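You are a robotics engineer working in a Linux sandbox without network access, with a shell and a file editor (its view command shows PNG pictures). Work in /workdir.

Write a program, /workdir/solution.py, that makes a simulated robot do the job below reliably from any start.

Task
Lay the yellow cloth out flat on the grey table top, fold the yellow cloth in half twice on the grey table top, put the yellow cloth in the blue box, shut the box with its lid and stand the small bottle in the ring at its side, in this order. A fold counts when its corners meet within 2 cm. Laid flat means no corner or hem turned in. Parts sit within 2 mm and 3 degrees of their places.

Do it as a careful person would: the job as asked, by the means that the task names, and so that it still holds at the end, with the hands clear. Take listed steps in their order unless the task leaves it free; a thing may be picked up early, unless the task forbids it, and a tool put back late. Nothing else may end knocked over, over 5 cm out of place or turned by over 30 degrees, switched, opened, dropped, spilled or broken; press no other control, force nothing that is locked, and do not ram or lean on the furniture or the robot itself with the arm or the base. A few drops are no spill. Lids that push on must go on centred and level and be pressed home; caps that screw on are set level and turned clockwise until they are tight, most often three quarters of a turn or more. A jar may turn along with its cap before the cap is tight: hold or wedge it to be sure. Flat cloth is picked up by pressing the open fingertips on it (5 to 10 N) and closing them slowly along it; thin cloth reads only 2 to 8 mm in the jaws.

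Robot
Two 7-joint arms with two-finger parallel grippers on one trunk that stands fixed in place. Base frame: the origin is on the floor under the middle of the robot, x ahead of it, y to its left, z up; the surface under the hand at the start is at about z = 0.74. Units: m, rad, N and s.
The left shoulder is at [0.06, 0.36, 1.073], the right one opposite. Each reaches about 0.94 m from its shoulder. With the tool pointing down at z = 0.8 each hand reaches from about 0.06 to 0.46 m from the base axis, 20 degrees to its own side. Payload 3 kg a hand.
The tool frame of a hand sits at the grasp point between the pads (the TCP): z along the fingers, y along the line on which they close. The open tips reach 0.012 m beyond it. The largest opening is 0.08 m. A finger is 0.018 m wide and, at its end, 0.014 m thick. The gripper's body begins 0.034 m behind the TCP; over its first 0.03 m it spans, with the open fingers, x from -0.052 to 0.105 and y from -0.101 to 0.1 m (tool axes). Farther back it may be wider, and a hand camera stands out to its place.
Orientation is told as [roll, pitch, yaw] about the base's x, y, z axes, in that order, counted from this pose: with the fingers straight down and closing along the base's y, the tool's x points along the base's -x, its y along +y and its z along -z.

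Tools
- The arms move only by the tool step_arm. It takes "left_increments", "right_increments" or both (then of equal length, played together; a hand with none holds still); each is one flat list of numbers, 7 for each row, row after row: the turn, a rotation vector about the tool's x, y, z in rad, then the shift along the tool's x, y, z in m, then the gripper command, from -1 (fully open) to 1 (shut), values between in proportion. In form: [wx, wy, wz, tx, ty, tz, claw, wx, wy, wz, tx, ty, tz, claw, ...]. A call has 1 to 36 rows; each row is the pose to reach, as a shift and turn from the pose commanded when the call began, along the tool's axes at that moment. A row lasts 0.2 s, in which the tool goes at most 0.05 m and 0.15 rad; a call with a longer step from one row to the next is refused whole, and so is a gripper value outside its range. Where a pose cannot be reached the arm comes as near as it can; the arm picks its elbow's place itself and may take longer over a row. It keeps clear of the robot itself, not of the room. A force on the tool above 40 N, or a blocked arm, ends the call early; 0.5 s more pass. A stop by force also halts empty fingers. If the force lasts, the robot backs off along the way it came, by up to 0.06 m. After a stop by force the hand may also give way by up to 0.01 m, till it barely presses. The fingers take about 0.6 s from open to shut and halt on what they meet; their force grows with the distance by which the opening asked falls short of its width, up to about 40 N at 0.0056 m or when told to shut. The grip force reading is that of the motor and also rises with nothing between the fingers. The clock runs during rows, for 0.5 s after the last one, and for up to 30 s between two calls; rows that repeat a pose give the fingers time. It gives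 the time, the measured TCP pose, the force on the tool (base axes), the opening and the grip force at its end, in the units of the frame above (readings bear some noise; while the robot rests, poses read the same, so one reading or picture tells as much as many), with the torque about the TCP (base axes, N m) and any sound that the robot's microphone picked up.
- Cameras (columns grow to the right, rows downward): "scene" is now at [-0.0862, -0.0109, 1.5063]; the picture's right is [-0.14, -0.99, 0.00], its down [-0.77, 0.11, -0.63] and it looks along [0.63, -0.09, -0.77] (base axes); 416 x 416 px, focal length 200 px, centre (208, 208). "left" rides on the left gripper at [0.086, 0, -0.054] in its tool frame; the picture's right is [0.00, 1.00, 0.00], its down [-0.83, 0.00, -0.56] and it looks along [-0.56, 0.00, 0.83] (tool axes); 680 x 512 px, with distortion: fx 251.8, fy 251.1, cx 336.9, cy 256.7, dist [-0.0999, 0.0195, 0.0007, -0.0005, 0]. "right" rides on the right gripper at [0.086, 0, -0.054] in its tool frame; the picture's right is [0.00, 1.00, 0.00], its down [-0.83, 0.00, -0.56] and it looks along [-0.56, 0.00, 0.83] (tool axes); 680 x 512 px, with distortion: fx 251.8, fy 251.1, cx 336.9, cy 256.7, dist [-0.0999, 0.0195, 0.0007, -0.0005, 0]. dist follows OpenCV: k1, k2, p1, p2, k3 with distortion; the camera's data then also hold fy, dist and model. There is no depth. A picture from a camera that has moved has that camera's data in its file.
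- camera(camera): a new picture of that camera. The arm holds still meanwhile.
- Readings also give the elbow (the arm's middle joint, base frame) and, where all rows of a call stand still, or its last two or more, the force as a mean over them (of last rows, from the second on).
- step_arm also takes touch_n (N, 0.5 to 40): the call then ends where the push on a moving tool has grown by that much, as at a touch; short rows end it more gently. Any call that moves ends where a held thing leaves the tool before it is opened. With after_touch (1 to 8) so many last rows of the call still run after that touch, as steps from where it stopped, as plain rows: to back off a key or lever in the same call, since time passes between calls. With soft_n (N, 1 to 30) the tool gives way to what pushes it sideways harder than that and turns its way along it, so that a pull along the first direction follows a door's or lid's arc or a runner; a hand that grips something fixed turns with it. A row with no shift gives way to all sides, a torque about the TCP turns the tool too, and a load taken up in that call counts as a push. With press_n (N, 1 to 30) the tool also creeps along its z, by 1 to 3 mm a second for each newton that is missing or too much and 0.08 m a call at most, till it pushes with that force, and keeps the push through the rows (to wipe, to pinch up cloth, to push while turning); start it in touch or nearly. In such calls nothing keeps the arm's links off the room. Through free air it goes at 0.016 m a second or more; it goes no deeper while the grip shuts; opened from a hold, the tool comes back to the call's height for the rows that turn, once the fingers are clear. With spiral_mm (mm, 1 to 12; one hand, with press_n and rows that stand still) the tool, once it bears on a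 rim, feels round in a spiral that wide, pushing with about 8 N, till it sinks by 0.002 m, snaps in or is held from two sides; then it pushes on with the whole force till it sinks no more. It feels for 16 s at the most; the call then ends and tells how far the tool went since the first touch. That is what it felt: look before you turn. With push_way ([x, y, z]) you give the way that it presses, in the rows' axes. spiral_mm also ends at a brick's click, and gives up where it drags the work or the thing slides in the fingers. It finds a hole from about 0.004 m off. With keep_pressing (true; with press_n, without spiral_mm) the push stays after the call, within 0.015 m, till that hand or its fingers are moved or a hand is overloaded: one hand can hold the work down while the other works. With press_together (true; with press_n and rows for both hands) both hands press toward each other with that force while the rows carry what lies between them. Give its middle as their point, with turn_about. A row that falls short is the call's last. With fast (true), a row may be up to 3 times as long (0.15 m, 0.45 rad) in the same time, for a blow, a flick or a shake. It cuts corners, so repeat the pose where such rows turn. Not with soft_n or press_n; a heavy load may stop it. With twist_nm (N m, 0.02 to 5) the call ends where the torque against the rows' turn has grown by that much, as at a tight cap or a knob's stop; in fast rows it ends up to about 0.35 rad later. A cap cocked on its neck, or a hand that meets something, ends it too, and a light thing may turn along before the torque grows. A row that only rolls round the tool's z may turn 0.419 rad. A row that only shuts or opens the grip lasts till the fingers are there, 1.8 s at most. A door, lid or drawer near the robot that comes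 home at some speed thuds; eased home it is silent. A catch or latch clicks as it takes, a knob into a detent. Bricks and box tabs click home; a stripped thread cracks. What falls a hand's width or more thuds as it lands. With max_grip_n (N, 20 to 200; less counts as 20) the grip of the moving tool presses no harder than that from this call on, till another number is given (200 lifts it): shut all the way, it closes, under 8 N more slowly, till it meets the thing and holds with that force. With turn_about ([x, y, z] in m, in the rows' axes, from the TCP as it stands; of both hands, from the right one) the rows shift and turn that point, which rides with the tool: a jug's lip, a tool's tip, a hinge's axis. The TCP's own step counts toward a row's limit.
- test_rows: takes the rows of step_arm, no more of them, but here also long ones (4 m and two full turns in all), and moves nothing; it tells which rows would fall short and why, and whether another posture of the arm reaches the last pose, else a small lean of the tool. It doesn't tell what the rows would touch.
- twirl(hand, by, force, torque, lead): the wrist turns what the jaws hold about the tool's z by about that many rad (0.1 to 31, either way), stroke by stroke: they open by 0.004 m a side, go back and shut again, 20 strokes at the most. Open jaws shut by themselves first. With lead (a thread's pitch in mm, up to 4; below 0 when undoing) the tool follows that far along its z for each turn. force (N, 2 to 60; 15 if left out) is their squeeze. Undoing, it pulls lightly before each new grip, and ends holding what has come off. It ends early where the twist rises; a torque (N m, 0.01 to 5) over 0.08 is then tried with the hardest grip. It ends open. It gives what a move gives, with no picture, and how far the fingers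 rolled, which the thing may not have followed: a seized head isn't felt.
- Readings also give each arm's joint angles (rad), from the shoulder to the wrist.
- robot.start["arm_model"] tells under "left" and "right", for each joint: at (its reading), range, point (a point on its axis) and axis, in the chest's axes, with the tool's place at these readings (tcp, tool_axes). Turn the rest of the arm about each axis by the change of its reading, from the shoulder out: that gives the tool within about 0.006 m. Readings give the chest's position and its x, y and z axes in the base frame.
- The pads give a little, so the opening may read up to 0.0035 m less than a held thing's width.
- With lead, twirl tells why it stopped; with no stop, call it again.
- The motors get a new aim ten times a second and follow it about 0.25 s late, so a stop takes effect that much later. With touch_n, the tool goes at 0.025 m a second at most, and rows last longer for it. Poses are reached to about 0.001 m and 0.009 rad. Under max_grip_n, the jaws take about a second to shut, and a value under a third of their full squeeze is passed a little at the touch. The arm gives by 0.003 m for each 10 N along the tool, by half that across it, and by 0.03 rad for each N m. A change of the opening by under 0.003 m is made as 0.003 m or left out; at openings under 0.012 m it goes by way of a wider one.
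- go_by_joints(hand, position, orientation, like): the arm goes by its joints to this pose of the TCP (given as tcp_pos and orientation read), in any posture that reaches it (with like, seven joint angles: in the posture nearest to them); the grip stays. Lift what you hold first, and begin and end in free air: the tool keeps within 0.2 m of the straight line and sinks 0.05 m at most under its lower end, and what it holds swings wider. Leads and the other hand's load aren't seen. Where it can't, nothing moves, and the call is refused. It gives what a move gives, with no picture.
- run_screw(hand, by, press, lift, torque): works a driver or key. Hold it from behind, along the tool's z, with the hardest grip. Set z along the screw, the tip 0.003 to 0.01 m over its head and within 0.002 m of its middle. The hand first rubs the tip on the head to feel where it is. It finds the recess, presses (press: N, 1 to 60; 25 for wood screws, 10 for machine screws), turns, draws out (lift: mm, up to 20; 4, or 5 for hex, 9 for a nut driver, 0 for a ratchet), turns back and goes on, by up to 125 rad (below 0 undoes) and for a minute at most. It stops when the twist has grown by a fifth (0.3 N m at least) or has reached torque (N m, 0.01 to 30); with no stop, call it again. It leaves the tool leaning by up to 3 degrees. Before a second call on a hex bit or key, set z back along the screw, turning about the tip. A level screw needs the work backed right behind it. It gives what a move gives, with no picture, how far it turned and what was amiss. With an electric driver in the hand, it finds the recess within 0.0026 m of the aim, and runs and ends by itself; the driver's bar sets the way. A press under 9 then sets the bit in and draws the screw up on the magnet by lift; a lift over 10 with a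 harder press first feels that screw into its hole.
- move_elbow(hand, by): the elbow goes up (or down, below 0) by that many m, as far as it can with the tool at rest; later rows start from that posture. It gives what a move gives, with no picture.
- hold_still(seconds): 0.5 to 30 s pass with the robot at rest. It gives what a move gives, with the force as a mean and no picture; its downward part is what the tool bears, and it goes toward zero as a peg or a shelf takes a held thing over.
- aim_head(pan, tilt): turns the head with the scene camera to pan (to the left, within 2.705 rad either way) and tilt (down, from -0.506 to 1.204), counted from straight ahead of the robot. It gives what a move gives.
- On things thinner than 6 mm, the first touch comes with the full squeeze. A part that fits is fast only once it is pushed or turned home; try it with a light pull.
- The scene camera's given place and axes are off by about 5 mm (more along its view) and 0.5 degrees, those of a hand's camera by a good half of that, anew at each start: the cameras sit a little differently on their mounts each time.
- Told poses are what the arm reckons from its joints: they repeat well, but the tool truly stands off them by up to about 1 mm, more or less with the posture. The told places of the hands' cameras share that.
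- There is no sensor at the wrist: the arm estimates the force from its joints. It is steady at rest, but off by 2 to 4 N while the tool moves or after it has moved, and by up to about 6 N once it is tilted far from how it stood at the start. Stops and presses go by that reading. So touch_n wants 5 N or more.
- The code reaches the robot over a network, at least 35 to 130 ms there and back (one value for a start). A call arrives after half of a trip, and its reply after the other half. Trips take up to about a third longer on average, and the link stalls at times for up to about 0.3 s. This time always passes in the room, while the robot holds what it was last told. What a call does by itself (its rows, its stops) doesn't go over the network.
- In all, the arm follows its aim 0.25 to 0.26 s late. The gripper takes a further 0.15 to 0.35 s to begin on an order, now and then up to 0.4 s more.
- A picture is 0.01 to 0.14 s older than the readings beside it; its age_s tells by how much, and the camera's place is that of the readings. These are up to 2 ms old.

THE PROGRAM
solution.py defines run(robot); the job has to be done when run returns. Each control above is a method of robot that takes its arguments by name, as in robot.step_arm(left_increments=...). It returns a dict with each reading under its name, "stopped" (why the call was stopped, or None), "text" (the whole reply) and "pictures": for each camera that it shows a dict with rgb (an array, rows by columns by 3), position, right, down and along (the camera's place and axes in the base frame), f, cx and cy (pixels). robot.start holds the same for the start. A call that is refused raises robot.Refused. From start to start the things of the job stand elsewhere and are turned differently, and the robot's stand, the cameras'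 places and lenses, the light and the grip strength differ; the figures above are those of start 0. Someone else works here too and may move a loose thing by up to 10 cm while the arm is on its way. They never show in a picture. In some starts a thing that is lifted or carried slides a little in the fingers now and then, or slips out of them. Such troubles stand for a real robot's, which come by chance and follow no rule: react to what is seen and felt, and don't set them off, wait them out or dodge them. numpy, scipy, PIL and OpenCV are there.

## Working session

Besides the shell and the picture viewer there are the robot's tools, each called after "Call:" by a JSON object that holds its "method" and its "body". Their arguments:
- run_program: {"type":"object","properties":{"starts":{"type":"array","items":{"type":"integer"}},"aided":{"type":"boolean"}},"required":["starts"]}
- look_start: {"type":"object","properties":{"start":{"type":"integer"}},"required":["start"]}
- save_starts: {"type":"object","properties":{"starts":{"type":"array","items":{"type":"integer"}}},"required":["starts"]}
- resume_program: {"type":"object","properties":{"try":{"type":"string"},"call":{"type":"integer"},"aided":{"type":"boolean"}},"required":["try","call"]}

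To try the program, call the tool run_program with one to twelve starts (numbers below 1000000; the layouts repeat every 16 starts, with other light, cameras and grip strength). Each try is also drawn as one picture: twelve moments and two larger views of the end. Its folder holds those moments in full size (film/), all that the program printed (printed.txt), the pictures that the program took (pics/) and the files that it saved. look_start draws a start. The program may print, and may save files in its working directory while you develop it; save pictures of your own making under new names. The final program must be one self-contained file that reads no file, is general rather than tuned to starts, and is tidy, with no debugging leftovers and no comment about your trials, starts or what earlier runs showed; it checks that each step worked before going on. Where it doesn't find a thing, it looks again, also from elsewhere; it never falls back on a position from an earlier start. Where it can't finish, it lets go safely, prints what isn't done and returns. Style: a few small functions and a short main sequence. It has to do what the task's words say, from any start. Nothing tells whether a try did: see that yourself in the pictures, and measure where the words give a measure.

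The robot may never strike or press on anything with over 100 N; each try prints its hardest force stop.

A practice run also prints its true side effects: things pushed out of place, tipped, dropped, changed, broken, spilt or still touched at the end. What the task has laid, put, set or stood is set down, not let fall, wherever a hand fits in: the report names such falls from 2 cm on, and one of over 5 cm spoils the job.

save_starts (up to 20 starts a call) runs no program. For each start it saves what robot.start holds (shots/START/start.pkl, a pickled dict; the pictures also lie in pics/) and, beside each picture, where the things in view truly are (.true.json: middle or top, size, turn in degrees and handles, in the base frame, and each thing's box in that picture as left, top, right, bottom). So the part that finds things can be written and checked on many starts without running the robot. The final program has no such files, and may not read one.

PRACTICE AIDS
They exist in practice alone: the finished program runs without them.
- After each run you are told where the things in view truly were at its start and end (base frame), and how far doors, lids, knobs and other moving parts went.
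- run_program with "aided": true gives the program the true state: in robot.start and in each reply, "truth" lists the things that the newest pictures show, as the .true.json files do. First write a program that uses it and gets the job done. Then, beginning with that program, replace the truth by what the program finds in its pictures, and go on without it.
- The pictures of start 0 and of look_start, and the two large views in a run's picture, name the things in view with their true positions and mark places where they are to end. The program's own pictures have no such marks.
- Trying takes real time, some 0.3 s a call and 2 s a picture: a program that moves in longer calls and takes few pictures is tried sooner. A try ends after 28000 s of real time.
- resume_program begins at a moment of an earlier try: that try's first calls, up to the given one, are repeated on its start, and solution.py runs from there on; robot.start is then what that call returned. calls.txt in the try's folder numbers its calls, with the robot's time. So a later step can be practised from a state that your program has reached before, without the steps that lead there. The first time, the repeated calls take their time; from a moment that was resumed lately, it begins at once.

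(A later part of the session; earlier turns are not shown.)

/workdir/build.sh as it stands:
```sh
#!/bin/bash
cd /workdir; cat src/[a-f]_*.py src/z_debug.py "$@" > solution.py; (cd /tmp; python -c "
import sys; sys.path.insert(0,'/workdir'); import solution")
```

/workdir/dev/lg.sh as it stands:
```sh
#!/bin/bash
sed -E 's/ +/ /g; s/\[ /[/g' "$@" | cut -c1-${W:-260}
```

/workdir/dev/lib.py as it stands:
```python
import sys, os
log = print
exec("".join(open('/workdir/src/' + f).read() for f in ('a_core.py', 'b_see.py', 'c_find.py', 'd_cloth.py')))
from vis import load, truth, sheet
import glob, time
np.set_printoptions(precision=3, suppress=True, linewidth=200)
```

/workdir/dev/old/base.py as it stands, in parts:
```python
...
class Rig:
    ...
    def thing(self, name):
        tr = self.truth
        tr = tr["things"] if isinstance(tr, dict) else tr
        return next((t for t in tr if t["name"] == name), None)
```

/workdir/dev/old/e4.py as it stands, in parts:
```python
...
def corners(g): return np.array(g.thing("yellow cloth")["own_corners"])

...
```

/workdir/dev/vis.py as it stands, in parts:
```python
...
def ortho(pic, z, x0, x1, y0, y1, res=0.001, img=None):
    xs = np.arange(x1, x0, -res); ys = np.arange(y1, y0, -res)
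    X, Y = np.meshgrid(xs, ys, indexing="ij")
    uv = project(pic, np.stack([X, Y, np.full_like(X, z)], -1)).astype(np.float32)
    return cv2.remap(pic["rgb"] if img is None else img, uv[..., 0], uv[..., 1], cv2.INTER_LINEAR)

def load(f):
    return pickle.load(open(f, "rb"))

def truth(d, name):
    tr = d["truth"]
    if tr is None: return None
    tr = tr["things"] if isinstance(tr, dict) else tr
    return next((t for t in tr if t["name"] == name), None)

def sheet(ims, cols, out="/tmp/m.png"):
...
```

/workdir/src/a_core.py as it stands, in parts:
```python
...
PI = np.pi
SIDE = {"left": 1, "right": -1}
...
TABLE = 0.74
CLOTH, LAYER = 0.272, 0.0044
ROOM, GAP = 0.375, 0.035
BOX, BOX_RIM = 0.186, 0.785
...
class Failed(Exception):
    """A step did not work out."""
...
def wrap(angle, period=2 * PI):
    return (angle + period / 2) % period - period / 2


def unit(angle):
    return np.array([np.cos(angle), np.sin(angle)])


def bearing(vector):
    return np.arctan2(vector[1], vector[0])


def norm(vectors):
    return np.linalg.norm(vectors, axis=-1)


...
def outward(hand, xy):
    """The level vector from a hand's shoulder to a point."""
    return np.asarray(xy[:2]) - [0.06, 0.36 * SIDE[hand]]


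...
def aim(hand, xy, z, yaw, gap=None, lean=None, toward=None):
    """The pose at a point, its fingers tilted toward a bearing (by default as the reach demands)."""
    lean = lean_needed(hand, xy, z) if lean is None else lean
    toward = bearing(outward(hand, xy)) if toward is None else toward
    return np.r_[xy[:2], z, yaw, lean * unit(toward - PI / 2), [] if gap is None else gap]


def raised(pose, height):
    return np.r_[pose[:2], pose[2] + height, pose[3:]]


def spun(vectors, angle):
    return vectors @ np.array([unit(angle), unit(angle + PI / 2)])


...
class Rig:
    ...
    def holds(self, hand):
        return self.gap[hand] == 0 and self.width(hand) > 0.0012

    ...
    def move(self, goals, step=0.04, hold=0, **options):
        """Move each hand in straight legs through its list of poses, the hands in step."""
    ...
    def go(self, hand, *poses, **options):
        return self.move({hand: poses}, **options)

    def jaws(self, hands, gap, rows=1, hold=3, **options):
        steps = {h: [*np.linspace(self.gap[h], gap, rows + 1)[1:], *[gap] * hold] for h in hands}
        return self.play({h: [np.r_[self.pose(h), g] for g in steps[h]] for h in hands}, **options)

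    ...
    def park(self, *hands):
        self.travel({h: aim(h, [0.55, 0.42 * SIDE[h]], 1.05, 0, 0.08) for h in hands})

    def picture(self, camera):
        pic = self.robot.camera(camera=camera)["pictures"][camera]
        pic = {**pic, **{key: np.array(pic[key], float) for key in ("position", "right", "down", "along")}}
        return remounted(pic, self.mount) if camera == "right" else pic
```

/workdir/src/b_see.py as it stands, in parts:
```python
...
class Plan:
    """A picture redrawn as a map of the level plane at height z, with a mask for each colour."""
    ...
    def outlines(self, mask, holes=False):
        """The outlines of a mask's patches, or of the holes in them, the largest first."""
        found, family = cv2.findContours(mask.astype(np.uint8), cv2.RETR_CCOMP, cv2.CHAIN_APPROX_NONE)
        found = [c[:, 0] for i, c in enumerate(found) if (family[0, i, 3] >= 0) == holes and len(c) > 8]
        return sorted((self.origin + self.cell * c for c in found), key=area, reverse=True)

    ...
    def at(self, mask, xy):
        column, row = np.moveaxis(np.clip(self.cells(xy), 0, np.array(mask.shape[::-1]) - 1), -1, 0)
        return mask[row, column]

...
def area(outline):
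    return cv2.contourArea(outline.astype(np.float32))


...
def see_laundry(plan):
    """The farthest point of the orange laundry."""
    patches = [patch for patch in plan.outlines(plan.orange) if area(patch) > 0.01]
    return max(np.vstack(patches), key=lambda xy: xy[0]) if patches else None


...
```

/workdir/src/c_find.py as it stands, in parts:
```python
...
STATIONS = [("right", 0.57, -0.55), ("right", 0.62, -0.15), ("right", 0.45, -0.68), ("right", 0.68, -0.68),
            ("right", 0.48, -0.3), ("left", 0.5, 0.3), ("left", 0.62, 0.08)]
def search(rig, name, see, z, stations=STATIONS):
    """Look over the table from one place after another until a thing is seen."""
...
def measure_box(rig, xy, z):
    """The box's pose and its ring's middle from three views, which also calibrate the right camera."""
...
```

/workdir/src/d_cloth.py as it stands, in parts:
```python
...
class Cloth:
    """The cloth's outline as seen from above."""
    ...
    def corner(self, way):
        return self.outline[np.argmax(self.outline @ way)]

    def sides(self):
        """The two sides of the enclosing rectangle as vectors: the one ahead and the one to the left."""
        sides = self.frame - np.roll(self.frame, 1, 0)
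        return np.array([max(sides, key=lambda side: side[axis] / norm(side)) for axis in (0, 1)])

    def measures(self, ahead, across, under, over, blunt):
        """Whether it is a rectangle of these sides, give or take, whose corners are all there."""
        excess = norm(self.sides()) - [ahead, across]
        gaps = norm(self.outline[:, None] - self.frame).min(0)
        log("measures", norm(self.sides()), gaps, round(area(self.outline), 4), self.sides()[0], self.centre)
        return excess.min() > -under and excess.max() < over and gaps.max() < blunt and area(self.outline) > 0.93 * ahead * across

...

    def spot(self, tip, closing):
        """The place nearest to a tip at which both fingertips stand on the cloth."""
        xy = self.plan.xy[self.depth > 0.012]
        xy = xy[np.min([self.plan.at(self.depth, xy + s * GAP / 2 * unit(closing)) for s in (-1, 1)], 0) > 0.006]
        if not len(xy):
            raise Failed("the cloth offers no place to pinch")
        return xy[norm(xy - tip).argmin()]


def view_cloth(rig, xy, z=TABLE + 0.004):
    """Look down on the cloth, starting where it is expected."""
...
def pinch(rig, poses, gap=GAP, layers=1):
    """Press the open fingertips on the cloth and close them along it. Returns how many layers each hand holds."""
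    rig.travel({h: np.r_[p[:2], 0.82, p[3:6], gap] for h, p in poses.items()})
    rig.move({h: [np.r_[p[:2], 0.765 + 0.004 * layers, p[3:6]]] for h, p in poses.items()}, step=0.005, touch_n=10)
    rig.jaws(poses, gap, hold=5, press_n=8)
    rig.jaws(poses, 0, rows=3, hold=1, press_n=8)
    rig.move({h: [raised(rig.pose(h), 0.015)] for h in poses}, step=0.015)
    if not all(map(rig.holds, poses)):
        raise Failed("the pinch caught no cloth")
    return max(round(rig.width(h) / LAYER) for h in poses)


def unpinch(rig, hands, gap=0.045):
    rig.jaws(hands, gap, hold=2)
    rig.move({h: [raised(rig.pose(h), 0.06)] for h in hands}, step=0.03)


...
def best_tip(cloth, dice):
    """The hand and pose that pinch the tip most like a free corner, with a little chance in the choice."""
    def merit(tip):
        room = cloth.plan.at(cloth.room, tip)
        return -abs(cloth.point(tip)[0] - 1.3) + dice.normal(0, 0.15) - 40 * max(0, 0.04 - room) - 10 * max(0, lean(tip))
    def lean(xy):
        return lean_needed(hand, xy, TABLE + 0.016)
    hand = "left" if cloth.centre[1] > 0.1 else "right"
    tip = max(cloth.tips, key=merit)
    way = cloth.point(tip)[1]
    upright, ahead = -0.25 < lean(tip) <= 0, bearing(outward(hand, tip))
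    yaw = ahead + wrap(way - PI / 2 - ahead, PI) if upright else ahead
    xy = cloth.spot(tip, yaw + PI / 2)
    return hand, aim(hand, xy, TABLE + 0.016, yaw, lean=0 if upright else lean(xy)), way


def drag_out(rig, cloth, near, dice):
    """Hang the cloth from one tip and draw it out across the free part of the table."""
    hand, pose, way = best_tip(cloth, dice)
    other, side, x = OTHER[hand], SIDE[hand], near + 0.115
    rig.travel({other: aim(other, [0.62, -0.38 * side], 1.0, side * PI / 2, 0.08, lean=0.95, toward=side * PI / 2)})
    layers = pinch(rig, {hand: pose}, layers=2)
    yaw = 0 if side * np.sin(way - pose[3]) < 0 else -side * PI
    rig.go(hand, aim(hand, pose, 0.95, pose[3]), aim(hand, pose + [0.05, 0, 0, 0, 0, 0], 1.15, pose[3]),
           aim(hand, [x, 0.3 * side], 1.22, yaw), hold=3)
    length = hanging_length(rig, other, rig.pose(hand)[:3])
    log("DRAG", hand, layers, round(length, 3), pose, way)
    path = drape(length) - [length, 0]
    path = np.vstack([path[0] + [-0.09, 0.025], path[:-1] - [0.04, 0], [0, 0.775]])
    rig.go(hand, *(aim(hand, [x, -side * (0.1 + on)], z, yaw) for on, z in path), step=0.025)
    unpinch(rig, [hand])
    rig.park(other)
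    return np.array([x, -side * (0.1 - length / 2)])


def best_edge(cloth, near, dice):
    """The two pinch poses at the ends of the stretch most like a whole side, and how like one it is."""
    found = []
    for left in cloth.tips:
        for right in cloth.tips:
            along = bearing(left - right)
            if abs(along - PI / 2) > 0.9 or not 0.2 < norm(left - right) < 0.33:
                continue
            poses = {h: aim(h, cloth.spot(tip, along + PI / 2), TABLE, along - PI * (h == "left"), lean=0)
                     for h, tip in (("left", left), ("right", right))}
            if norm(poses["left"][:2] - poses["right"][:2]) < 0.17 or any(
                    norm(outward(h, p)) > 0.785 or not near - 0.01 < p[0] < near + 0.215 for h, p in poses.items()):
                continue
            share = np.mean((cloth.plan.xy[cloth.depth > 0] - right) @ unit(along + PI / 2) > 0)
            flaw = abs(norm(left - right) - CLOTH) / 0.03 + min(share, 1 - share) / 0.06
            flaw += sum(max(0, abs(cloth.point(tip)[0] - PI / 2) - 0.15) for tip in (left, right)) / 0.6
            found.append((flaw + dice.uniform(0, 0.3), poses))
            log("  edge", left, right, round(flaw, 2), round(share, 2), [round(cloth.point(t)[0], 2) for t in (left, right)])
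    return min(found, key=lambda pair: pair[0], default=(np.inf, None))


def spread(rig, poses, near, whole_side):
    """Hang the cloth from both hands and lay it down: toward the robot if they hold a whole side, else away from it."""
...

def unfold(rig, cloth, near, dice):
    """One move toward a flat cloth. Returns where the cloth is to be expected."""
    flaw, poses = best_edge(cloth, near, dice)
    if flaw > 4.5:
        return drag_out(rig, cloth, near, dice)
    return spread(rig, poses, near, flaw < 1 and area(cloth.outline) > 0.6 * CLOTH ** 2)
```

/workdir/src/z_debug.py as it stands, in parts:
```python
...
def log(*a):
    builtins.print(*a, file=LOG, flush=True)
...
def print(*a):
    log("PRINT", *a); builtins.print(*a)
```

Call:
{"method": "run_program", "body": {"starts": [0,2,5,7,13,14], "aided": true}}

```text
start 0: the program ran to its end; ended at 158 s after 72 calls; force stops 1, the hardest at 40 N; side effects: none; picture: runs/014_start0/film.png
truly, at the start (base frame, m): yellow cloth middle [0.488, -0.413, 0.758], its own corners [[0.465, -0.422, 0.743], [0.411, -0.499, 0.762], [0.557, -0.521, 0.744], [0.579, -0.337, 0.743]], 39% lying open; grey table top top [0.597, -0.203, 0.74], turned 90.0 degrees; cloth box top [0.375, -0.664, 0.744], turned -115.0 degrees; blue box middle [0.367, -0.68, 0.762], turned -115.0 degrees; blue lid middle [0.745, -0.683, 0.757], turned -16.0 degrees; small bottle middle [0.562, -0.783, 0.787], turned 96.0 degrees; folded orange t-shirt middle [0.449, -0.165, 0.771], turned -89.0 degrees; folded orange t-shirt middle [0.452, -0.16, 0.75], turned -91.0 degrees; orange t-shirt middle [0.474, 0.234, 0.766], its own corners (two of the hem, then the upper outer ends) [[0.492, 0.227, 0.741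], [0.458, 0.285, 0.741], [0.436, 0.321, 0.745], [0.54, 0.161, 0.741]], the middle of its top edge [0.474, 0.349, 0.741], 24% lying open
truly, at the end (base frame, m): yellow cloth middle [0.826, 0.035, 0.751], its own corners [[0.914, -0.072, 0.747], [0.835, 0.023, 0.742], [0.867, -0.029, 0.754], [0.707, -0.066, 0.743]], 43% lying open; grey table top top [0.597, -0.203, 0.74], turned 90.0 degrees; blue box middle [0.367, -0.68, 0.762], turned -115.0 degrees; blue lid middle [0.745, -0.683, 0.757], turned -16.0 degrees; small bottle middle [0.562, -0.783, 0.787], turned 96.0 degrees; orange t-shirt middle [0.474, 0.234, 0.766], its own corners (two of the hem, then the upper outer ends) [[0.492, 0.227, 0.741], [0.458, 0.285, 0.741], [0.436, 0.321, 0.745], [0.54, 0.161, 0.741]], the middle of its top edge [0.474, 0.349, 0.741], 24% lying open; folded orange t-shirt middle [0.449, -0.165, 0.771], turned -89.0 degrees; folded orange t-shirt middle [0.452, -0.16, 0.75], turned -91.0 degrees
stopped in row 1 (right hand): the held thing left the tool
stopped in row 12 (left hand): the force on the tool passed its limit at 40 N (the readings are from after the stop)

start 2: the program ran to its end; ended at 187 s after 74 calls; force stops 0; side effects: none; picture: runs/014_start2/film.png
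truly, at the start (base frame, m): yellow cloth middle [0.575, -0.395, 0.758], its own corners [[0.554, -0.398, 0.743], [0.521, -0.511, 0.746], [0.656, -0.467, 0.744], [0.679, -0.354, 0.743]], 37% lying open; grey table top top [0.647, -0.153, 0.74], turned 90.0 degrees; cloth box top [0.423, -0.613, 0.744], turned -88.0 degrees; blue box middle [0.423, -0.631, 0.762], turned -88.0 degrees; blue lid middle [0.817, -0.675, 0.757], turned 21.0 degrees; small bottle middle [0.567, -0.757, 0.787], turned 131.0 degrees; folded orange t-shirt middle [0.499, -0.115, 0.771], turned -89.0 degrees; folded orange t-shirt middle [0.502, -0.11, 0.75], turned -91.0 degrees; orange t-shirt middle [0.524, 0.284, 0.766], its own corners (two of the hem, then the upper outer ends) [[0.542, 0.277, 0.741], [0.508, 0.335, 0.741], [0.486, 0.371, 0.745], [0.59, 0.211, 0.741]], the middle of its top edge [0.524, 0.399, 0.741], 24% lying open
truly, at the end (base frame, m): yellow cloth middle [0.791, -0.032, 0.749], its own corners [[0.827, 0.144, 0.746], [0.84, -0.022, 0.743], [0.75, -0.227, 0.744], [0.867, -0.01, 0.743]], 53% lying open; grey table top top [0.647, -0.153, 0.74], turned 90.0 degrees; blue box middle [0.423, -0.631, 0.762], turned -88.0 degrees; blue lid middle [0.817, -0.675, 0.757], turned 21.0 degrees; small bottle middle [0.567, -0.757, 0.787], turned 131.0 degrees; orange t-shirt middle [0.524, 0.284, 0.766], its own corners (two of the hem, then the upper outer ends) [[0.542, 0.277, 0.741], [0.508, 0.335, 0.741], [0.486, 0.371, 0.745], [0.59, 0.211, 0.741]], the middle of its top edge [0.524, 0.399, 0.741], 24% lying open; folded orange t-shirt middle [0.499, -0.115, 0.771], turned -89.0 degrees; folded orange t-shirt middle [0.502, -0.11, 0.75], turned -91.0 degrees

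start 5: the program ran to its end; ended at 154 s after 71 calls; force stops 0; side effects: none; picture: runs/014_start5/film.png
truly, at the start (base frame, m): yellow cloth middle [0.549, -0.379, 0.756], its own corners [[0.525, -0.385, 0.742], [0.553, -0.503, 0.746], [0.616, -0.476, 0.744], [0.629, -0.308, 0.743]], 40% lying open; grey table top top [0.647, -0.153, 0.74], turned 90.0 degrees; cloth box top [0.404, -0.668, 0.744], turned -94.0 degrees; blue box middle [0.403, -0.686, 0.762], turned -94.0 degrees; blue lid middle [0.726, -0.623, 0.757], turned 92.0 degrees; small bottle middle [0.581, -0.8, 0.787], turned 46.0 degrees; folded orange t-shirt middle [0.499, -0.115, 0.771], turned -89.0 degrees; folded orange t-shirt middle [0.502, -0.11, 0.75], turned -91.0 degrees; orange t-shirt middle [0.524, 0.284, 0.766], its own corners (two of the hem, then the upper outer ends) [[0.542, 0.277, 0.741], [0.508, 0.335, 0.741], [0.486, 0.371, 0.745], [0.59, 0.211, 0.741]], the middle of its top edge [0.524, 0.399, 0.741], 24% lying open
truly, at the end (base frame, m): yellow cloth middle [0.757, -0.158, 0.757], its own corners [[0.839, -0.105, 0.743], [0.745, -0.06, 0.743], [0.643, -0.155, 0.744], [0.696, -0.09, 0.743]], 31% lying open; grey table top top [0.647, -0.153, 0.74], turned 90.0 degrees; cloth box top [0.404, -0.668, 0.744], turned -94.0 degrees; blue box middle [0.403, -0.686, 0.762], turned -94.0 degrees; blue lid middle [0.726, -0.623, 0.757], turned 92.0 degrees; small bottle middle [0.581, -0.8, 0.787], turned 46.0 degrees; orange t-shirt middle [0.524, 0.284, 0.766], its own corners (two of the hem, then the upper outer ends) [[0.542, 0.277, 0.741], [0.508, 0.335, 0.741], [0.486, 0.371, 0.745], [0.59, 0.211, 0.741]], the middle of its top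 edge [0.524, 0.399, 0.741], 24% lying open; folded orange t-shirt middle [0.499, -0.115, 0.771], turned -89.0 degrees; folded orange t-shirt middle [0.502, -0.11, 0.75], turned -91.0 degrees
the pinch caught no cloth
stopped in row 2 (right hand): the held thing left the tool
stopped in row 16 (right hand): the held thing left the tool

start 7: the program ran to its end; ended at 152 s after 68 calls; force stops 0; side effects: none; picture: runs/014_start7/film.png
truly, at the start (base frame, m): yellow cloth middle [0.542, -0.427, 0.755], its own corners [[0.513, -0.442, 0.743], [0.546, -0.55, 0.745], [0.654, -0.518, 0.743], [0.613, -0.342, 0.743]], 46% lying open; grey table top top [0.597, -0.203, 0.74], turned 90.0 degrees; cloth box top [0.365, -0.699, 0.744], turned -85.0 degrees; blue box middle [0.367, -0.717, 0.762], turned -85.0 degrees; blue lid middle [0.641, -0.644, 0.757], turned -12.0 degrees; small bottle middle [0.575, -0.817, 0.787], turned 84.0 degrees; folded orange t-shirt middle [0.449, -0.165, 0.771], turned -89.0 degrees; folded orange t-shirt middle [0.452, -0.16, 0.75], turned -91.0 degrees; orange t-shirt middle [0.474, 0.234, 0.766], its own corners (two of the hem, then the upper outer ends) [[0.492, 0.227, 0.741], [0.458, 0.285, 0.741], [0.436, 0.321, 0.745], [0.54, 0.161, 0.741]], the middle of its top edge [0.474, 0.349, 0.741], 24% lying open
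truly, at the end (base frame, m): yellow cloth middle [0.809, -0.035, 0.753], its own corners [[0.789, 0.06, 0.744], [0.759, 0.028, 0.745], [0.822, -0.184, 0.743], [0.836, -0.162, 0.765]], 37% lying open; grey table top top [0.597, -0.203, 0.74], turned 90.0 degrees; blue box middle [0.367, -0.717, 0.762], turned -85.0 degrees; blue lid middle [0.641, -0.644, 0.757], turned -12.0 degrees; small bottle middle [0.575, -0.817, 0.787], turned 84.0 degrees; orange t-shirt middle [0.474, 0.234, 0.766], its own corners (two of the hem, then the upper outer ends) [[0.492, 0.227, 0.741], [0.458, 0.285, 0.741], [0.436, 0.321, 0.745], [0.54, 0.161, 0.741]], the middle of its top edge [0.474, 0.349, 0.741], 24% lying open; folded orange t-shirt middle [0.449, -0.165, 0.771], turned -89.0 degrees; folded orange t-shirt middle [0.452, -0.16, 0.75], turned -91.0 degrees
the pinch caught no cloth
the pinch caught no cloth

start 13: the program ran to its end; ended at 120 s after 63 calls; force stops 0; side effects: none; picture: runs/014_start13/film.png
truly, at the start (base frame, m): yellow cloth middle [0.457, -0.388, 0.756], its own corners [[0.441, -0.403, 0.743], [0.465, -0.511, 0.744], [0.531, -0.479, 0.743], [0.537, -0.308, 0.743]], 41% lying open; grey table top top [0.597, -0.153, 0.74], turned 90.0 degrees; cloth box top [0.417, -0.704, 0.744], turned -89.0 degrees; blue box middle [0.417, -0.723, 0.762], turned -89.0 degrees; blue lid middle [0.752, -0.613, 0.757], turned 141.0 degrees; small bottle middle [0.625, -0.805, 0.787], turned 152.0 degrees; folded orange t-shirt middle [0.449, -0.115, 0.771], turned -89.0 degrees; folded orange t-shirt middle [0.452, -0.11, 0.75], turned -91.0 degrees
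truly, at the end (base frame, m): yellow cloth middle [0.457, -0.388, 0.756], its own corners [[0.44, -0.403, 0.743], [0.46, -0.513, 0.745], [0.531, -0.479, 0.743], [0.537, -0.308, 0.743]], 42% lying open; grey table top top [0.597, -0.153, 0.74], turned 90.0 degrees; cloth box top [0.417, -0.704, 0.744], turned -89.0 degrees; blue box middle [0.417, -0.723, 0.762], turned -89.0 degrees; blue lid middle [0.752, -0.613, 0.757], turned 141.0 degrees; small bottle middle [0.625, -0.805, 0.787], turned 152.0 degrees; orange t-shirt middle [0.474, 0.284, 0.766], its own corners (two of the hem, then the upper outer ends) [[0.492, 0.277, 0.741], [0.458, 0.335, 0.741], [0.436, 0.371, 0.745], [0.54, 0.211, 0.741]], the middle of its top edge [0.474, 0.399, 0.741], 24% lying open; folded orange t-shirt middle [0.449, -0.115, 0.771], turned -89.0 degrees; folded orange t-shirt middle [0.452, -0.11, 0.75], turned -91.0 degrees
the pinch caught no cloth
the pinch caught no cloth
the pinch caught no cloth
the pinch caught no cloth

start 14: the program ran to its end; ended at 178 s after 75 calls; force stops 0; side effects: none; picture: runs/014_start14/film.png
truly, at the start (base frame, m): yellow cloth middle [0.523, -0.395, 0.755], its own corners [[0.494, -0.409, 0.743], [0.527, -0.517, 0.745], [0.635, -0.485, 0.743], [0.595, -0.309, 0.743]], 45% lying open; grey table top top [0.597, -0.153, 0.74], turned 90.0 degrees; cloth box top [0.42, -0.621, 0.744], turned -91.0 degrees; blue box middle [0.419, -0.639, 0.762], turned -91.0 degrees; blue lid middle [0.683, -0.688, 0.757], turned 95.0 degrees; small bottle middle [0.43, -0.821, 0.787], turned 77.0 degrees; folded orange t-shirt middle [0.449, -0.115, 0.771], turned -89.0 degrees; folded orange t-shirt middle [0.452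, -0.111, 0.75], turned -91.0 degrees; orange t-shirt middle [0.474, 0.284, 0.766], its own corners (two of the hem, then the upper outer ends) [[0.492, 0.276, 0.741], [0.458, 0.335, 0.741], [0.436, 0.371, 0.745], [0.54, 0.211, 0.741]], the middle of its top edge [0.474, 0.399, 0.741], 24% lying open
truly, at the end (base frame, m): yellow cloth middle [0.738, -0.001, 0.743], its own corners [[0.874, -0.143, 0.744], [0.601, -0.129, 0.744], [0.606, 0.141, 0.743], [0.873, 0.135, 0.743]], 98% lying open; grey table top top [0.597, -0.153, 0.74], turned 90.0 degrees; blue box middle [0.419, -0.639, 0.762], turned -91.0 degrees; blue lid middle [0.683, -0.688, 0.757], turned 95.0 degrees; small bottle middle [0.43, -0.821, 0.787], turned 77.0 degrees; orange t-shirt middle [0.474, 0.284, 0.766], its own corners (two of the hem, then the upper outer ends) [[0.492, 0.276, 0.741], [0.458, 0.335, 0.741], [0.436, 0.371, 0.745], [0.54, 0.211, 0.741]], the middle of its top edge [0.474, 0.399, 0.741], 24% lying open; folded orange t-shirt middle [0.449, -0.115, 0.771], turned -89.0 degrees; folded orange t-shirt middle [0.452, -0.111, 0.75], turned -91.0 degrees
stopped in row 1 (right hand): the held thing left the tool
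```

```bash
cd /workdir && for s in 0 2 5 7 13 14; do echo == $s; grep -E "^(near|DRAG|SPREAD|PRINT)" runs/014_start$s/log.txt | dev/lg.sh | cut -c1-110; done; cd dev; python -c "
from vis import *
fs=[]
for s in (0,2,5,7,14): fs+=sorted(glob.glob(f'../runs/014_start{s}/s*view_cloth*.pkl'))[-5:]
ims=[]
for f in fs:
    d=load(f); t=truth(d,'yellow cloth'); c=t['centre']; res=0.0017
    box=(c[0]-.22,c[0]+.22,c[1]-.26,c[1]+.26)
    im=ortho(d['pic'],0.744,*box,res).copy(); im=cv2.convertScaleAbs(im,alpha=min(2.0,110/np.median(im)))
    for k,q in enumerate(t['own_corners']):
        p=(int((box[3]-q[1])/res),int((box[1]-q[0])/res)); cv2.circle(im,p,3,(255,0,0),1); cv2.putText(im,str(k),(p[0]+4,p[1]),0,.35,(255,0,0))
    cv2.putText(im,f.split('/')[2][4:]+' '+f.split('/')[3][:4]+' %.2f'%t['lies_open'],(2,10),0,.4,(0,255,0)); ims.append(im)
sheet(ims,5)"
```

```text
== 0
near 0.69 {'name': 'grey table top', 'top': [0.597, -0.203, 0.74], 'size': [1.477, 0.69], 'yaw': 90.0}
PRINT stopped in row 1 (right hand): the held thing left the tool
DRAG right 1 0.346 [0.4332 -0.4876 0.756 -0.3866 0.0841 0.246 ] -2.642392818916905
SPREAD False 1 False 0.284 0.326 0.183
PRINT stopped in row 12 (left hand): the force on the tool passed its limit at 40 N (the readings are from aft
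DRAG right 1 0.173 [0.782 -0.0082 0.756 0.4799 0.0438 -0.0899] 2.964525092663281
== 2
near 0.702 {'name': 'grey table top', 'top': [0.647, -0.153, 0.74], 'size': [1.477, 0.69], 'yaw': 90.0}
DRAG right 1 0.347 [0.6355 -0.4472 0.756 0.9075 -0. -0. ] -0.6632848099722098
SPREAD False 1 False 0.28 0.322 0.171
DRAG right 1 0.231 [0.813 -0.02 0.756 0.4488 0.0988 -0.2187] 2.8875209917539997
DRAG right 2 0.34 [0.713 -0.0563 0.756 -0.8842 0. -0. ] -2.4550447272778735
== 5
near 0.71 {'name': 'grey table top', 'top': [0.647, -0.153, 0.74], 'size': [1.477, 0.69], 'yaw': 90.0}
PRINT the pinch caught no cloth
PRINT stopped in row 2 (right hand): the held thing left the tool
DRAG right 1 0.344 [0.5356 -0.4915 0.756 0.1174 -0. -0. ] -1.4533591078118235
PRINT stopped in row 16 (right hand): the held thing left the tool
== 7
near 0.69 {'name': 'grey table top', 'top': [0.597, -0.203, 0.74], 'size': [1.477, 0.69], 'yaw': 90.0}
PRINT the pinch caught no cloth
PRINT the pinch caught no cloth
DRAG right 1 0.291 [0.6027 -0.3212 0.756 -0.4137 0. -0. ] 1.157051272483648
DRAG right 1 0.289 [0.744 -0.1144 0.756 -1.1709 0. -0. ] -2.7417275953258438
== 13
near 0.6859999999999999 {'name': 'grey table top', 'top': [0.597, -0.153, 0.74], 'size': [1.477, 0.69], 'yaw':
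PRINT the pinch caught no cloth
PRINT the pinch caught no cloth
PRINT the pinch caught no cloth
PRINT the pinch caught no cloth
== 14
near 0.5780000000000001 {'name': 'grey table top', 'top': [0.597, -0.153, 0.74], 'size': [1.477, 0.69], 'yaw':
PRINT stopped in row 1 (right hand): the held thing left the tool
DRAG right 1 0.343 [0.6147 -0.4682 0.756 0.8611 -0. -0. ] -0.70972420024418
SPREAD False 1 False 0.248 0.289 0.195
SPREAD True 1 True 0.248 0.246 0.219
```

View /tmp/m.png

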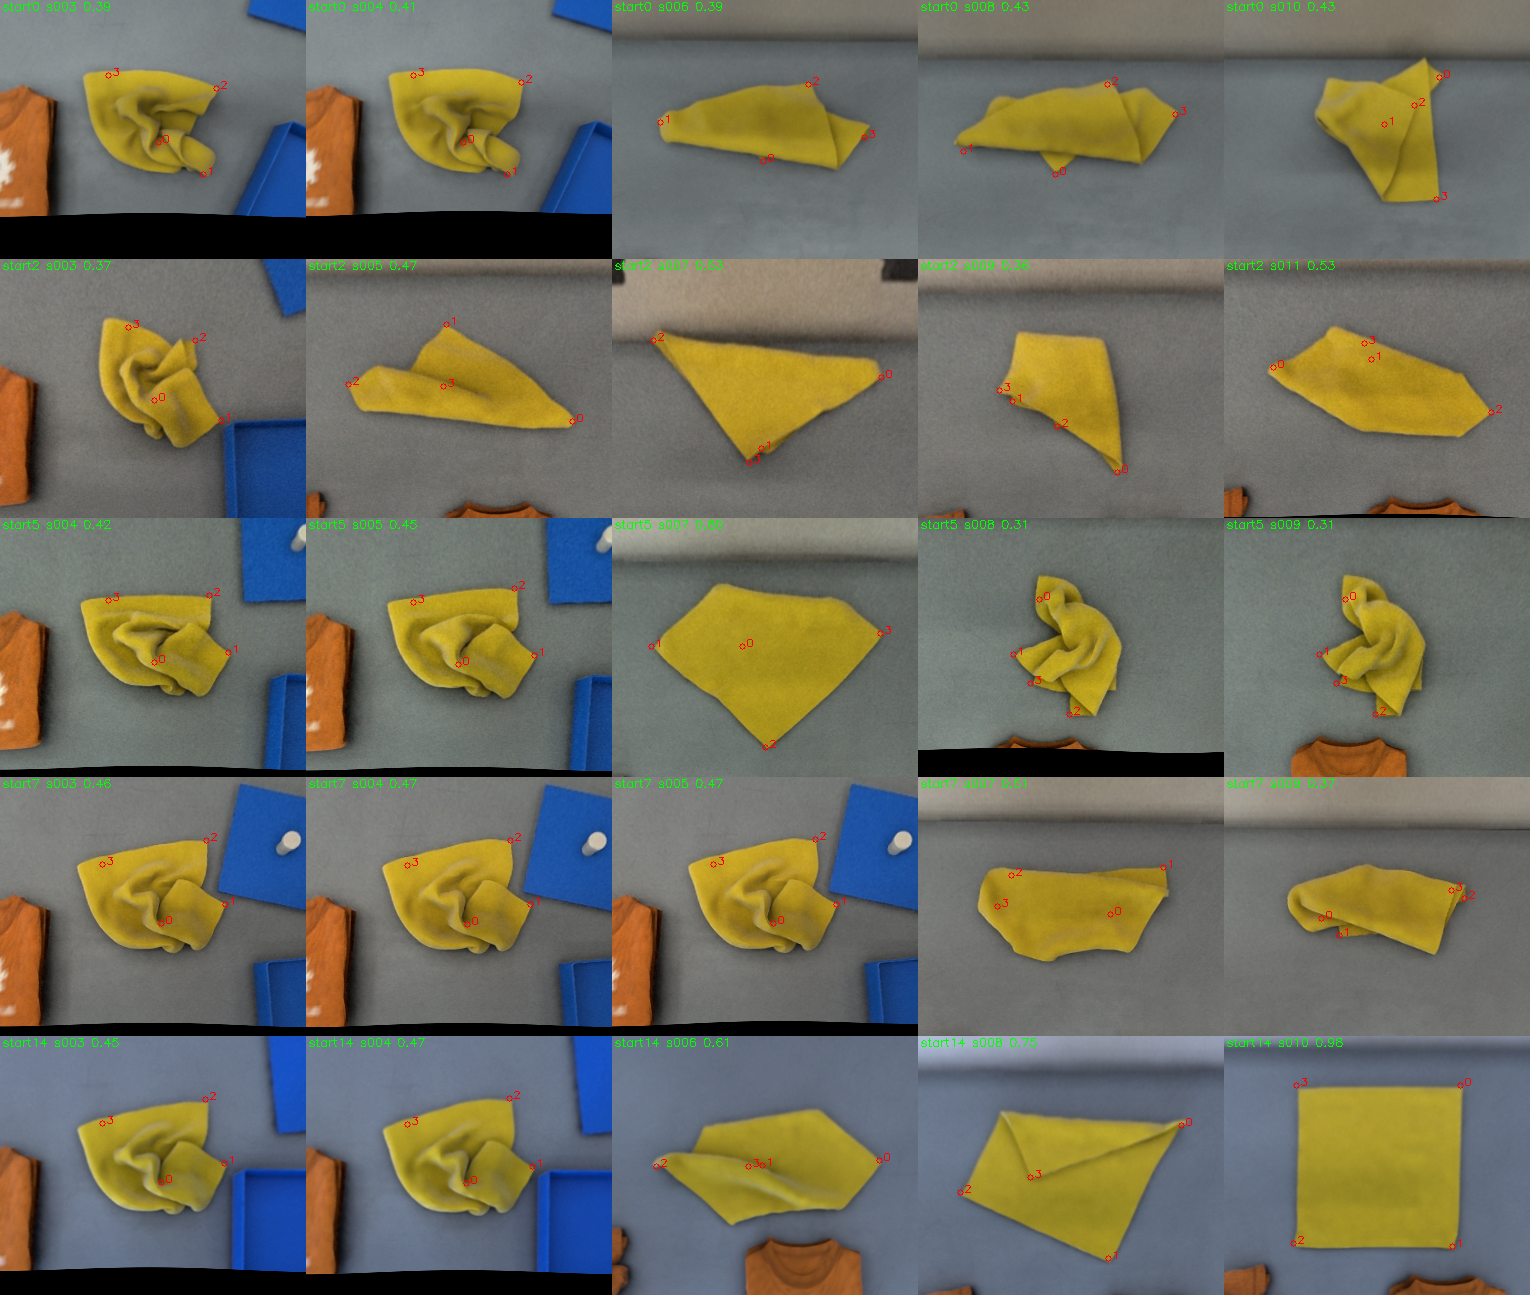

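```bash
cd /workdir/dev && cat > t5.py <<'EOF'
from lib import *
ims=[]
for s in (0,2,5,14):
    d=load(glob.glob(f'../runs/014_start{s}/s001*')[0]); p=Plan(d['pic'],0.775)
    im=p.rgb.copy(); im[p.orange]=(im[p.orange]*0.5+[0,127,0]).astype(np.uint8)
    ims.append(np.hstack([cv2.resize(d['pic']['rgb'],(400,301)), cv2.resize(im[380:],(297,301))]))
sheet(ims,2)
EOF
python t5.py; cd ..; for s in 13 5; do grep -E " pinch |PRINT" runs/014_start$s/log.txt | dev/lg.sh | sed -E 's/E=\[[^]]*\]//' | cut -c1-170 | sed -n '2,7p;9,14p'; done
```

```text
t=27.1 pinch R [0.516 -0.458 0.773 0.485 0.003 0.001] F=[-1.6, -2.2, 2.1] w=0.0352 gf=0  q=[-0.2 0.4 -0. 2.5 0.1 0.3 -0.7] 
t=29.0 pinch R [0.516 -0.459 0.764 0.485 0.003 0.001] F=[-2.3, 0.4, 0.4] w=0.0352 gf=0  q=[-0.2 0.4 -0. 2.5 0.1 0.2 -0.7] 
t=30.7 pinch R [0.516 -0.459 0.76 0.485 -0.003 0.001] F=[-4.0, 1.5, 1.6] w=0.0 gf=16  q=[-0.2 0.4 -0. 2.5 0.1 0.2 -0.7] 
t=31.5 pinch R [0.516 -0.459 0.774 0.485 -0.003 0.002] F=[-1.8, 0.3, 3.0] w=0.0 gf=17  q=[-0.2 0.4 -0. 2.5 0. 0.3 -0.7] 
PRINT the pinch caught no cloth
t=49.9 pinch R [0.515 -0.459 0.821 0.546 -0.001 0.002] F=[-1.3, 1.1, 2.4] w=0.0352 gf=0  q=[-0.1 0.3 -0.1 2.5 0.1 0.4 -0.8] 
t=54.2 pinch R [0.515 -0.458 0.764 0.545 0.001 0.003] F=[-1.6, 1.0, 2.6] w=0.0352 gf=0  q=[-0.1 0.4 -0.1 2.5 0.1 0.2 -0.8] 
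t=56.1 pinch R [0.515 -0.458 0.761 0.545 0.001 0.003] F=[-2.5, 1.4, 1.0] w=0.0 gf=16  q=[-0.1 0.4 -0.1 2.5 0.1 0.2 -0.8] 
t=56.9 pinch R [0.515 -0.459 0.776 0.546 0.001 0.003] F=[-0.3, 0.6, 1.8] w=0.0 gf=17  q=[-0.1 0.4 -0.1 2.5 0.1 0.3 -0.8] 
PRINT the pinch caught no cloth
t=74.6 pinch R [0.446 -0.491 0.82 0.351 0.004 -0.005] F=[-0.9, 0.4, 1.8] w=0.0352 gf=0  q=[-0.1 0.2 -0.2 2.7 0.1 0.3 -0.8] 
t=77.2 pinch R [0.449 -0.491 0.773 0.351 0.002 0.005] F=[-1.1, 0.1, 2.2] w=0.0352 gf=0  q=[-0.2 0.3 -0.1 2.6 0.2 0.2 -0.8] 
t=25.2 pinch R [0.602 -0.456 0.772 0.538 0.003 -0.004] F=[-1.6, -1.2, 2.5] w=0.0348 gf=0  q=[-0.2 0.5 0. 2.2 0. 0.4 -0.7] 
t=26.9 pinch R [0.602 -0.456 0.764 0.538 0.003 -0.004] F=[-1.4, -1.0, 2.7] w=0.0348 gf=0  q=[-0.2 0.6 0. 2.2 0. 0.4 -0.7] 
t=29.5 pinch R [0.603 -0.456 0.759 0.537 0.003 0.005] F=[-3.2, 0.1, 7.6] w=0.0 gf=17  q=[-0.2 0.6 0. 2.2 -0. 0.4 -0.7] 
t=30.2 pinch R [0.601 -0.456 0.772 0.537 0.003 0.005] F=[-1.4, -0.5, -0.4] w=0.0 gf=17  q=[-0.2 0.5 0. 2.2 -0. 0.4 -0.7] 
PRINT the pinch caught no cloth
t=49.1 pinch R [0.617 -0.463 0.819 0.771 -0.001 0.001] F=[-1.5, -0.9, 1.3] w=0.0348 gf=0  q=[-0.2 0.5 -0. 2.2 0. 0.5 -1. ] 
t=53.4 pinch R [0.619 -0.463 0.759 0.77 0.001 0.004] F=[-2.4, -0.6, 5.1] w=0.035 gf=0  q=[-0.2 0.6 -0. 2.1 0. 0.4 -1. ] SHORT 0.015 
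t=56.1 pinch R [0.619 -0.463 0.756 0.766 0.006 -0.002] F=[-2.2, -0.4, 9.2] w=0.0036 gf=22  q=[-0.2 0.6 0. 2.1 0. 0.4 -1. ] 
t=56.9 pinch R [0.617 -0.463 0.767 0.766 0.006 0.001] F=[-1.0, 0.3, -1.8] w=0.0034 gf=22  q=[-0.2 0.6 0. 2.1 0. 0.4 -1. ] 
PRINT stopped in row 2 (right hand): the held thing left the tool
t=76.8 pinch R [0.535 -0.491 0.82 0.122 0.003 -0.002] F=[-2.0, -0.2, -0.1] w=0.0348 gf=0  q=[-0.2 0.3 -0.1 2.4 0.1 0.4 -0.5] 
t=79.3 pinch R [0.536 -0.492 0.772 0.113 -0.002 0.005] F=[-1.4, -1.2, 1.1] w=0.0348 gf=0  q=[-0.2 0.5 -0.1 2.4 0.1 0.3 -0.5] 
```

View /tmp/m.png

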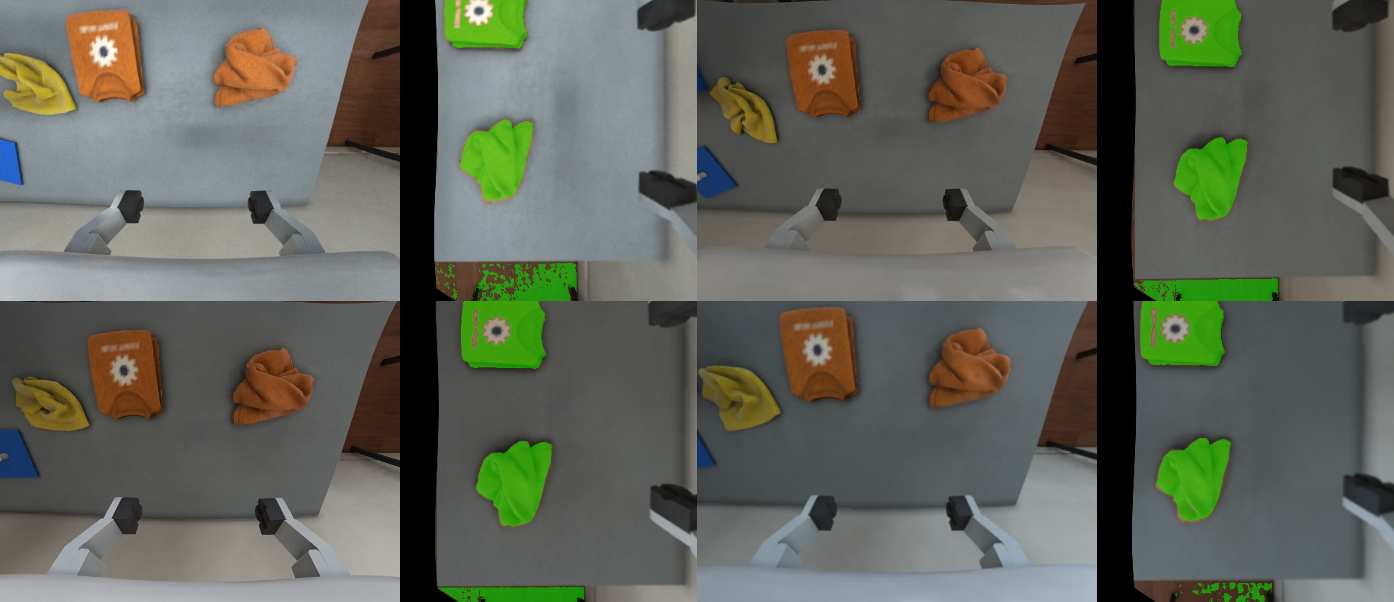

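```bash
cd /workdir && python - <<'EOF'
p='src/b_see.py'; s=open(p).read()
s=s.replace('''    """The farthest point of the orange laundry."""
    patches = [patch for patch in plan.outlines(plan.orange) if area(patch) > 0.01]''','''    """The farthest point of the orange laundry in front of the robot."""
    patches = [patch for patch in plan.outlines(plan.orange & (abs(plan.xy[..., 1]) < 0.35)) if area(patch) > 0.01]''')
open(p,'w').write(s)
p='src/a_core.py'; s=open(p).read()
s=s.replace('''def raised(pose''','''def in_range(hand, xy, yaw):
    """The equal of a yaw that the wrist can turn to."""
    mid = bearing(outward(hand, xy)) - SIDE[hand] * PI / 4
    return mid + wrap(yaw - mid)


def raised(pose''')
open(p,'w').write(s)

p='src/d_cloth.py'; s=open(p).read()
s=s.replace('''    def spot(self, tip, closing):
        """The place nearest to a tip at which both fingertips stand on the cloth."""
        xy = self.plan.xy[self.depth > 0.012]
        xy = xy[np.min([self.plan.at(self.depth, xy + s * GAP / 2 * unit(closing)) for s in (-1, 1)], 0) > 0.006]''','''    def spot(self, tip, closing, inset):
        """The place nearest to a tip at which both fingertips stand on the cloth."""
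        xy = self.plan.xy[self.depth > inset + 0.008]
        xy = xy[np.min([self.plan.at(self.depth, xy + s * GAP / 2 * unit(closing)) for s in (-1, 1)], 0) > inset]''')
s=s.replace("xy = cloth.spot(tip, yaw + PI / 2)","xy = cloth.spot(tip, yaw + PI / 2, dice.uniform(0.01, 0.016))")
s=s.replace("cloth.spot(tip, along + PI / 2), TABLE","cloth.spot(tip, along + PI / 2, 0.008), TABLE")
s=s.replace('''    rig.move({h: [np.r_[p[:2], 0.765 + 0.004 * layers, p[3:6]]] for h, p in poses.items()}, step=0.005, touch_n=10)
    rig.jaws(poses, gap, hold=5, press_n=8)''','''    rig.move({h: [np.r_[p[:2], 0.757 + 0.003 * layers, p[3:6]]] for h, p in poses.items()}, step=0.004, touch_n=10)
    rig.jaws(poses, gap, hold=6, press_n=9)''').replace("hold=1, press_n=8","hold=1, press_n=9")
s=s.replace("layers = pinch(rig, {hand: pose}, layers=2)","layers = pinch(rig, {hand: pose})")
s=s.replace("near + 0.115\n","near + 0.1\n")
s=s.replace("not 0.2 < norm(left - right) < 0.33","not 0.2 < norm(left - right) < 0.305")
s=s[:s.index("def unfold")]+'''def unfold(rig, cloth, near, dice, dragged):
    """One move toward a flat cloth. Returns where the cloth is to be expected, and whether the move was a drag."""
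    flaw, poses = best_edge(cloth, near, dice)
    open_share = area(cloth.outline) / CLOTH ** 2
    if flaw > 4.5 or (open_share < 0.6 and not dragged):
        return drag_out(rig, cloth, near, dice), True
    return spread(rig, poses, near, flaw < 1.2 and open_share > 0.6), False


def fold(rig, cloth, way, holds, layers):
    """Fold along a way. Each hand holds the edge some distance inward of a corner and takes it to the corner ahead."""
    def poses(corners, *places):
        return {h: [aim(h, corners[h] + holds[h] + on * way, z, in_range(h, corners[h], bearing(holds[h]))) for on, z in places]
                for h in holds}
    outer = {h: -hold / norm(hold) for h, hold in holds.items()}
    start = {h: cloth.corner(outer[h] - way) for h in holds}
    inset = 0.003 + 0.003 * layers + GAP / 2
    if pinch(rig, {h: path[0] for h, path in poses(start, (inset, TABLE + 0.016)).items()}, layers=layers) != layers:
        raise Failed("the pinch did not take all layers of the edge")
    rig.move(poses(start, (inset, 0.81), (inset - 0.04, 0.862), (inset + 0.025, 0.85)), step=0.022)
    goal = {h: Cloth(Plan(rig.picture(h), TABLE + 0.004 * layers, start[h] + 0.14 * way, 0.2, 0.001)).corner(outer[h] + way)
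            for h in holds}
    log("FOLD", start, goal)
    if max(norm(goal[h] - start[h] - 0.16 * way) for h in holds) > 0.07:
        raise Failed("the far corners are not where they should be")
    rig.move(poses(goal, (-0.065, 0.812), (-0.052, 0.759 + 0.009 * layers)), step=0.02)
    unpinch(rig, holds, 0.05)
    rig.park("left")
    return np.mean([goal[h] - 0.06 * (outer[h] + way) for h in holds], 0)


def carry_to_box(rig, cloth, box):
    """Take the folded cloth by its free end, which keeps the layers together, and lay it in the box."""
    ahead, left = cloth.sides() / norm(cloth.sides())[:, None]
    xy = (cloth.corner(left + ahead) + cloth.corner(left - ahead)) / 2 - 0.038 * left
    pose = aim("right", xy, TABLE + 0.025, bearing(ahead))
    if pinch(rig, {"right": pose}, 0.045, layers=4) < 3:
        raise Failed("the pinch did not take all layers of the end")
    yaw = wrap(box[3], PI / 2)
    way = [aim("right", box[:2] + on * unit(yaw + PI / 2), z, yaw, lean=0) for on, z in
           ((-0.03, 0.92), (-0.03, 0.86), (0.01, 0.82), (0.03, 0.774))]
    rig.go("right", aim("right", xy, 0.92, pose[3]), aim("right", [0.66, -0.4], 0.92, yaw), way[0], step=0.035)
    rig.picture("right")
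    rig.go("right", *way[1:], step=0.015)
    unpinch(rig, ["right"])
    return box[:2]


def put_cloth_down(rig, near):
    hands = [h for h in SIDE if rig.gap[h] == 0]
    if any(rig.holds(h) and rig.pose(h)[2] > 0.8 for h in hands):
        rig.move({h: [aim(h, [near + 0.13, SIDE[h] * 0.11], z, rig.pose(h)[3]) for z in (max(rig.pose(h)[2], 0.9), 0.8)] for h in hands})
    if hands:
        unpinch(rig, hands)
    rig.park(*SIDE)


def box_cloth(rig):
    """Look at the cloth and make the move that its shape calls for, until it lies twice folded in the box."""
    near = search(rig, "laundry", see_laundry, 0.775, STATIONS[::-1])[0]
    log("near", near, rig.thing("grey table top"))
    box, _ = measure_box(rig, search(rig, "box", see_box, BOX_RIM), BOX_RIM)
    xy, folds, dragged, dice = search(rig, "cloth", see_cloth, TABLE), 0, False, np.random.default_rng(0)
    for _ in range(ROUNDS):
        try:
            cloth = view_cloth(rig, xy, TABLE + 0.004 * (folds + 1))
            xy, (ahead, left) = cloth.centre, cloth.sides() / norm(cloth.sides())[:, None]
            log("ROUND", _, folds, rig.state["clock"])
            if folds == 2 and cloth.measures(CLOTH / 2, CLOTH / 2, 0.02, 0.014, 0.03):
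                if abs(spun(cloth.outline - box[:2], -box[3])).max() < BOX / 2:
                    return
                box, _ = measure_box(rig, box, BOX_RIM)
                xy = carry_to_box(rig, cloth, box)
            elif folds >= 1 and cloth.measures(CLOTH / 2, CLOTH, 0.012, 0.012, 0.018):
                folds = 2
                xy = fold(rig, cloth, left, {"right": -0.055 * ahead}, 2)
            elif cloth.measures(CLOTH, CLOTH, 0.01, 0.012, 0.009):
                folds = 1
                xy = fold(rig, cloth, ahead, {h: -0.016 * SIDE[h] * left for h in SIDE}, 1)
            else:
                folds = 0
                xy, dragged = unfold(rig, cloth, near, dice, dragged)
        except Failed as why:
            print("Cloth:", why)
            put_cloth_down(rig, near)
    raise Failed("the cloth would not lie as it should")
'''
open(p,'w').write(s)
EOF
cat > dev/e11.py <<'EOF'
OFFSET = []; ROUNDS = 8
def run(robot):
    g = Rig(robot)
    g.state.update(robot.aim_head(pan=0, tilt=0.75))
    g.park(*SIDE)
    try:
        box_cloth(g)
    except Failed as why:
        print(why)
EOF
cat > dev/views.py <<'EOF'
from vis import *
import sys
# views.py cols run start...   : the top views of the cloth with the true corners
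cols=int(sys.argv[1]); ims=[]
for s in sys.argv[3:]:
    fs=sorted(glob.glob(f'../runs/{sys.argv[2]}_start{s}/s*view_cloth*.pkl')); row=[]
    for f in fs[:2*cols]:
        d=load(f); t=truth(d,'yellow cloth'); res=0.0024*8/cols if cols<8 else 0.0024
        res=0.46/(1530//cols)
        if t: c=t['centre']
        else:
            p=d['pose']['right']; c=[p[0]+.06,p[1]]
        box=(c[0]-.19,c[0]+.19,c[1]-.23,c[1]+.23)
        im=ortho(d['pic'],0.746,*box,res).copy(); im=cv2.convertScaleAbs(im,alpha=min(2.0,110/np.median(im)))
        for k,q in enumerate(t['own_corners'] if t else []):
            p=(int((box[3]-q[1])/res),int((box[1]-q[0])/res)); cv2.circle(im,p,2,(255,0,0),1); cv2.putText(im,str(k),(p[0]+3,p[1]),0,.3,(255,0,0))
        cv2.putText(im,s+' '+f.split('/')[3][:4]+(' %.2f'%t['lies_open'] if t else ''),(2,10),0,.4,(0,255,0)); row.append(im)
    ims+=row+[np.zeros((9,9,3),np.uint8)]*(-len(row)%cols)
sheet(ims,cols)
EOF
cat > dev/sum.sh <<'EOF'
#!/bin/bash
r=$1; shift
for s in "$@"; do echo "== $s"; grep -E "^(${K:-near|DRAG|SPREAD|PRINT|FOLD})" /workdir/runs/${r}_start$s/log.txt | sed -E "s/array//g; s/ +/ /g; s/\[ /[/g; s/'//g" | cut -c1-${W:-100}; done
EOF
chmod +x dev/sum.sh; ./build.sh dev/e11.py
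```

```text
(no output)
```

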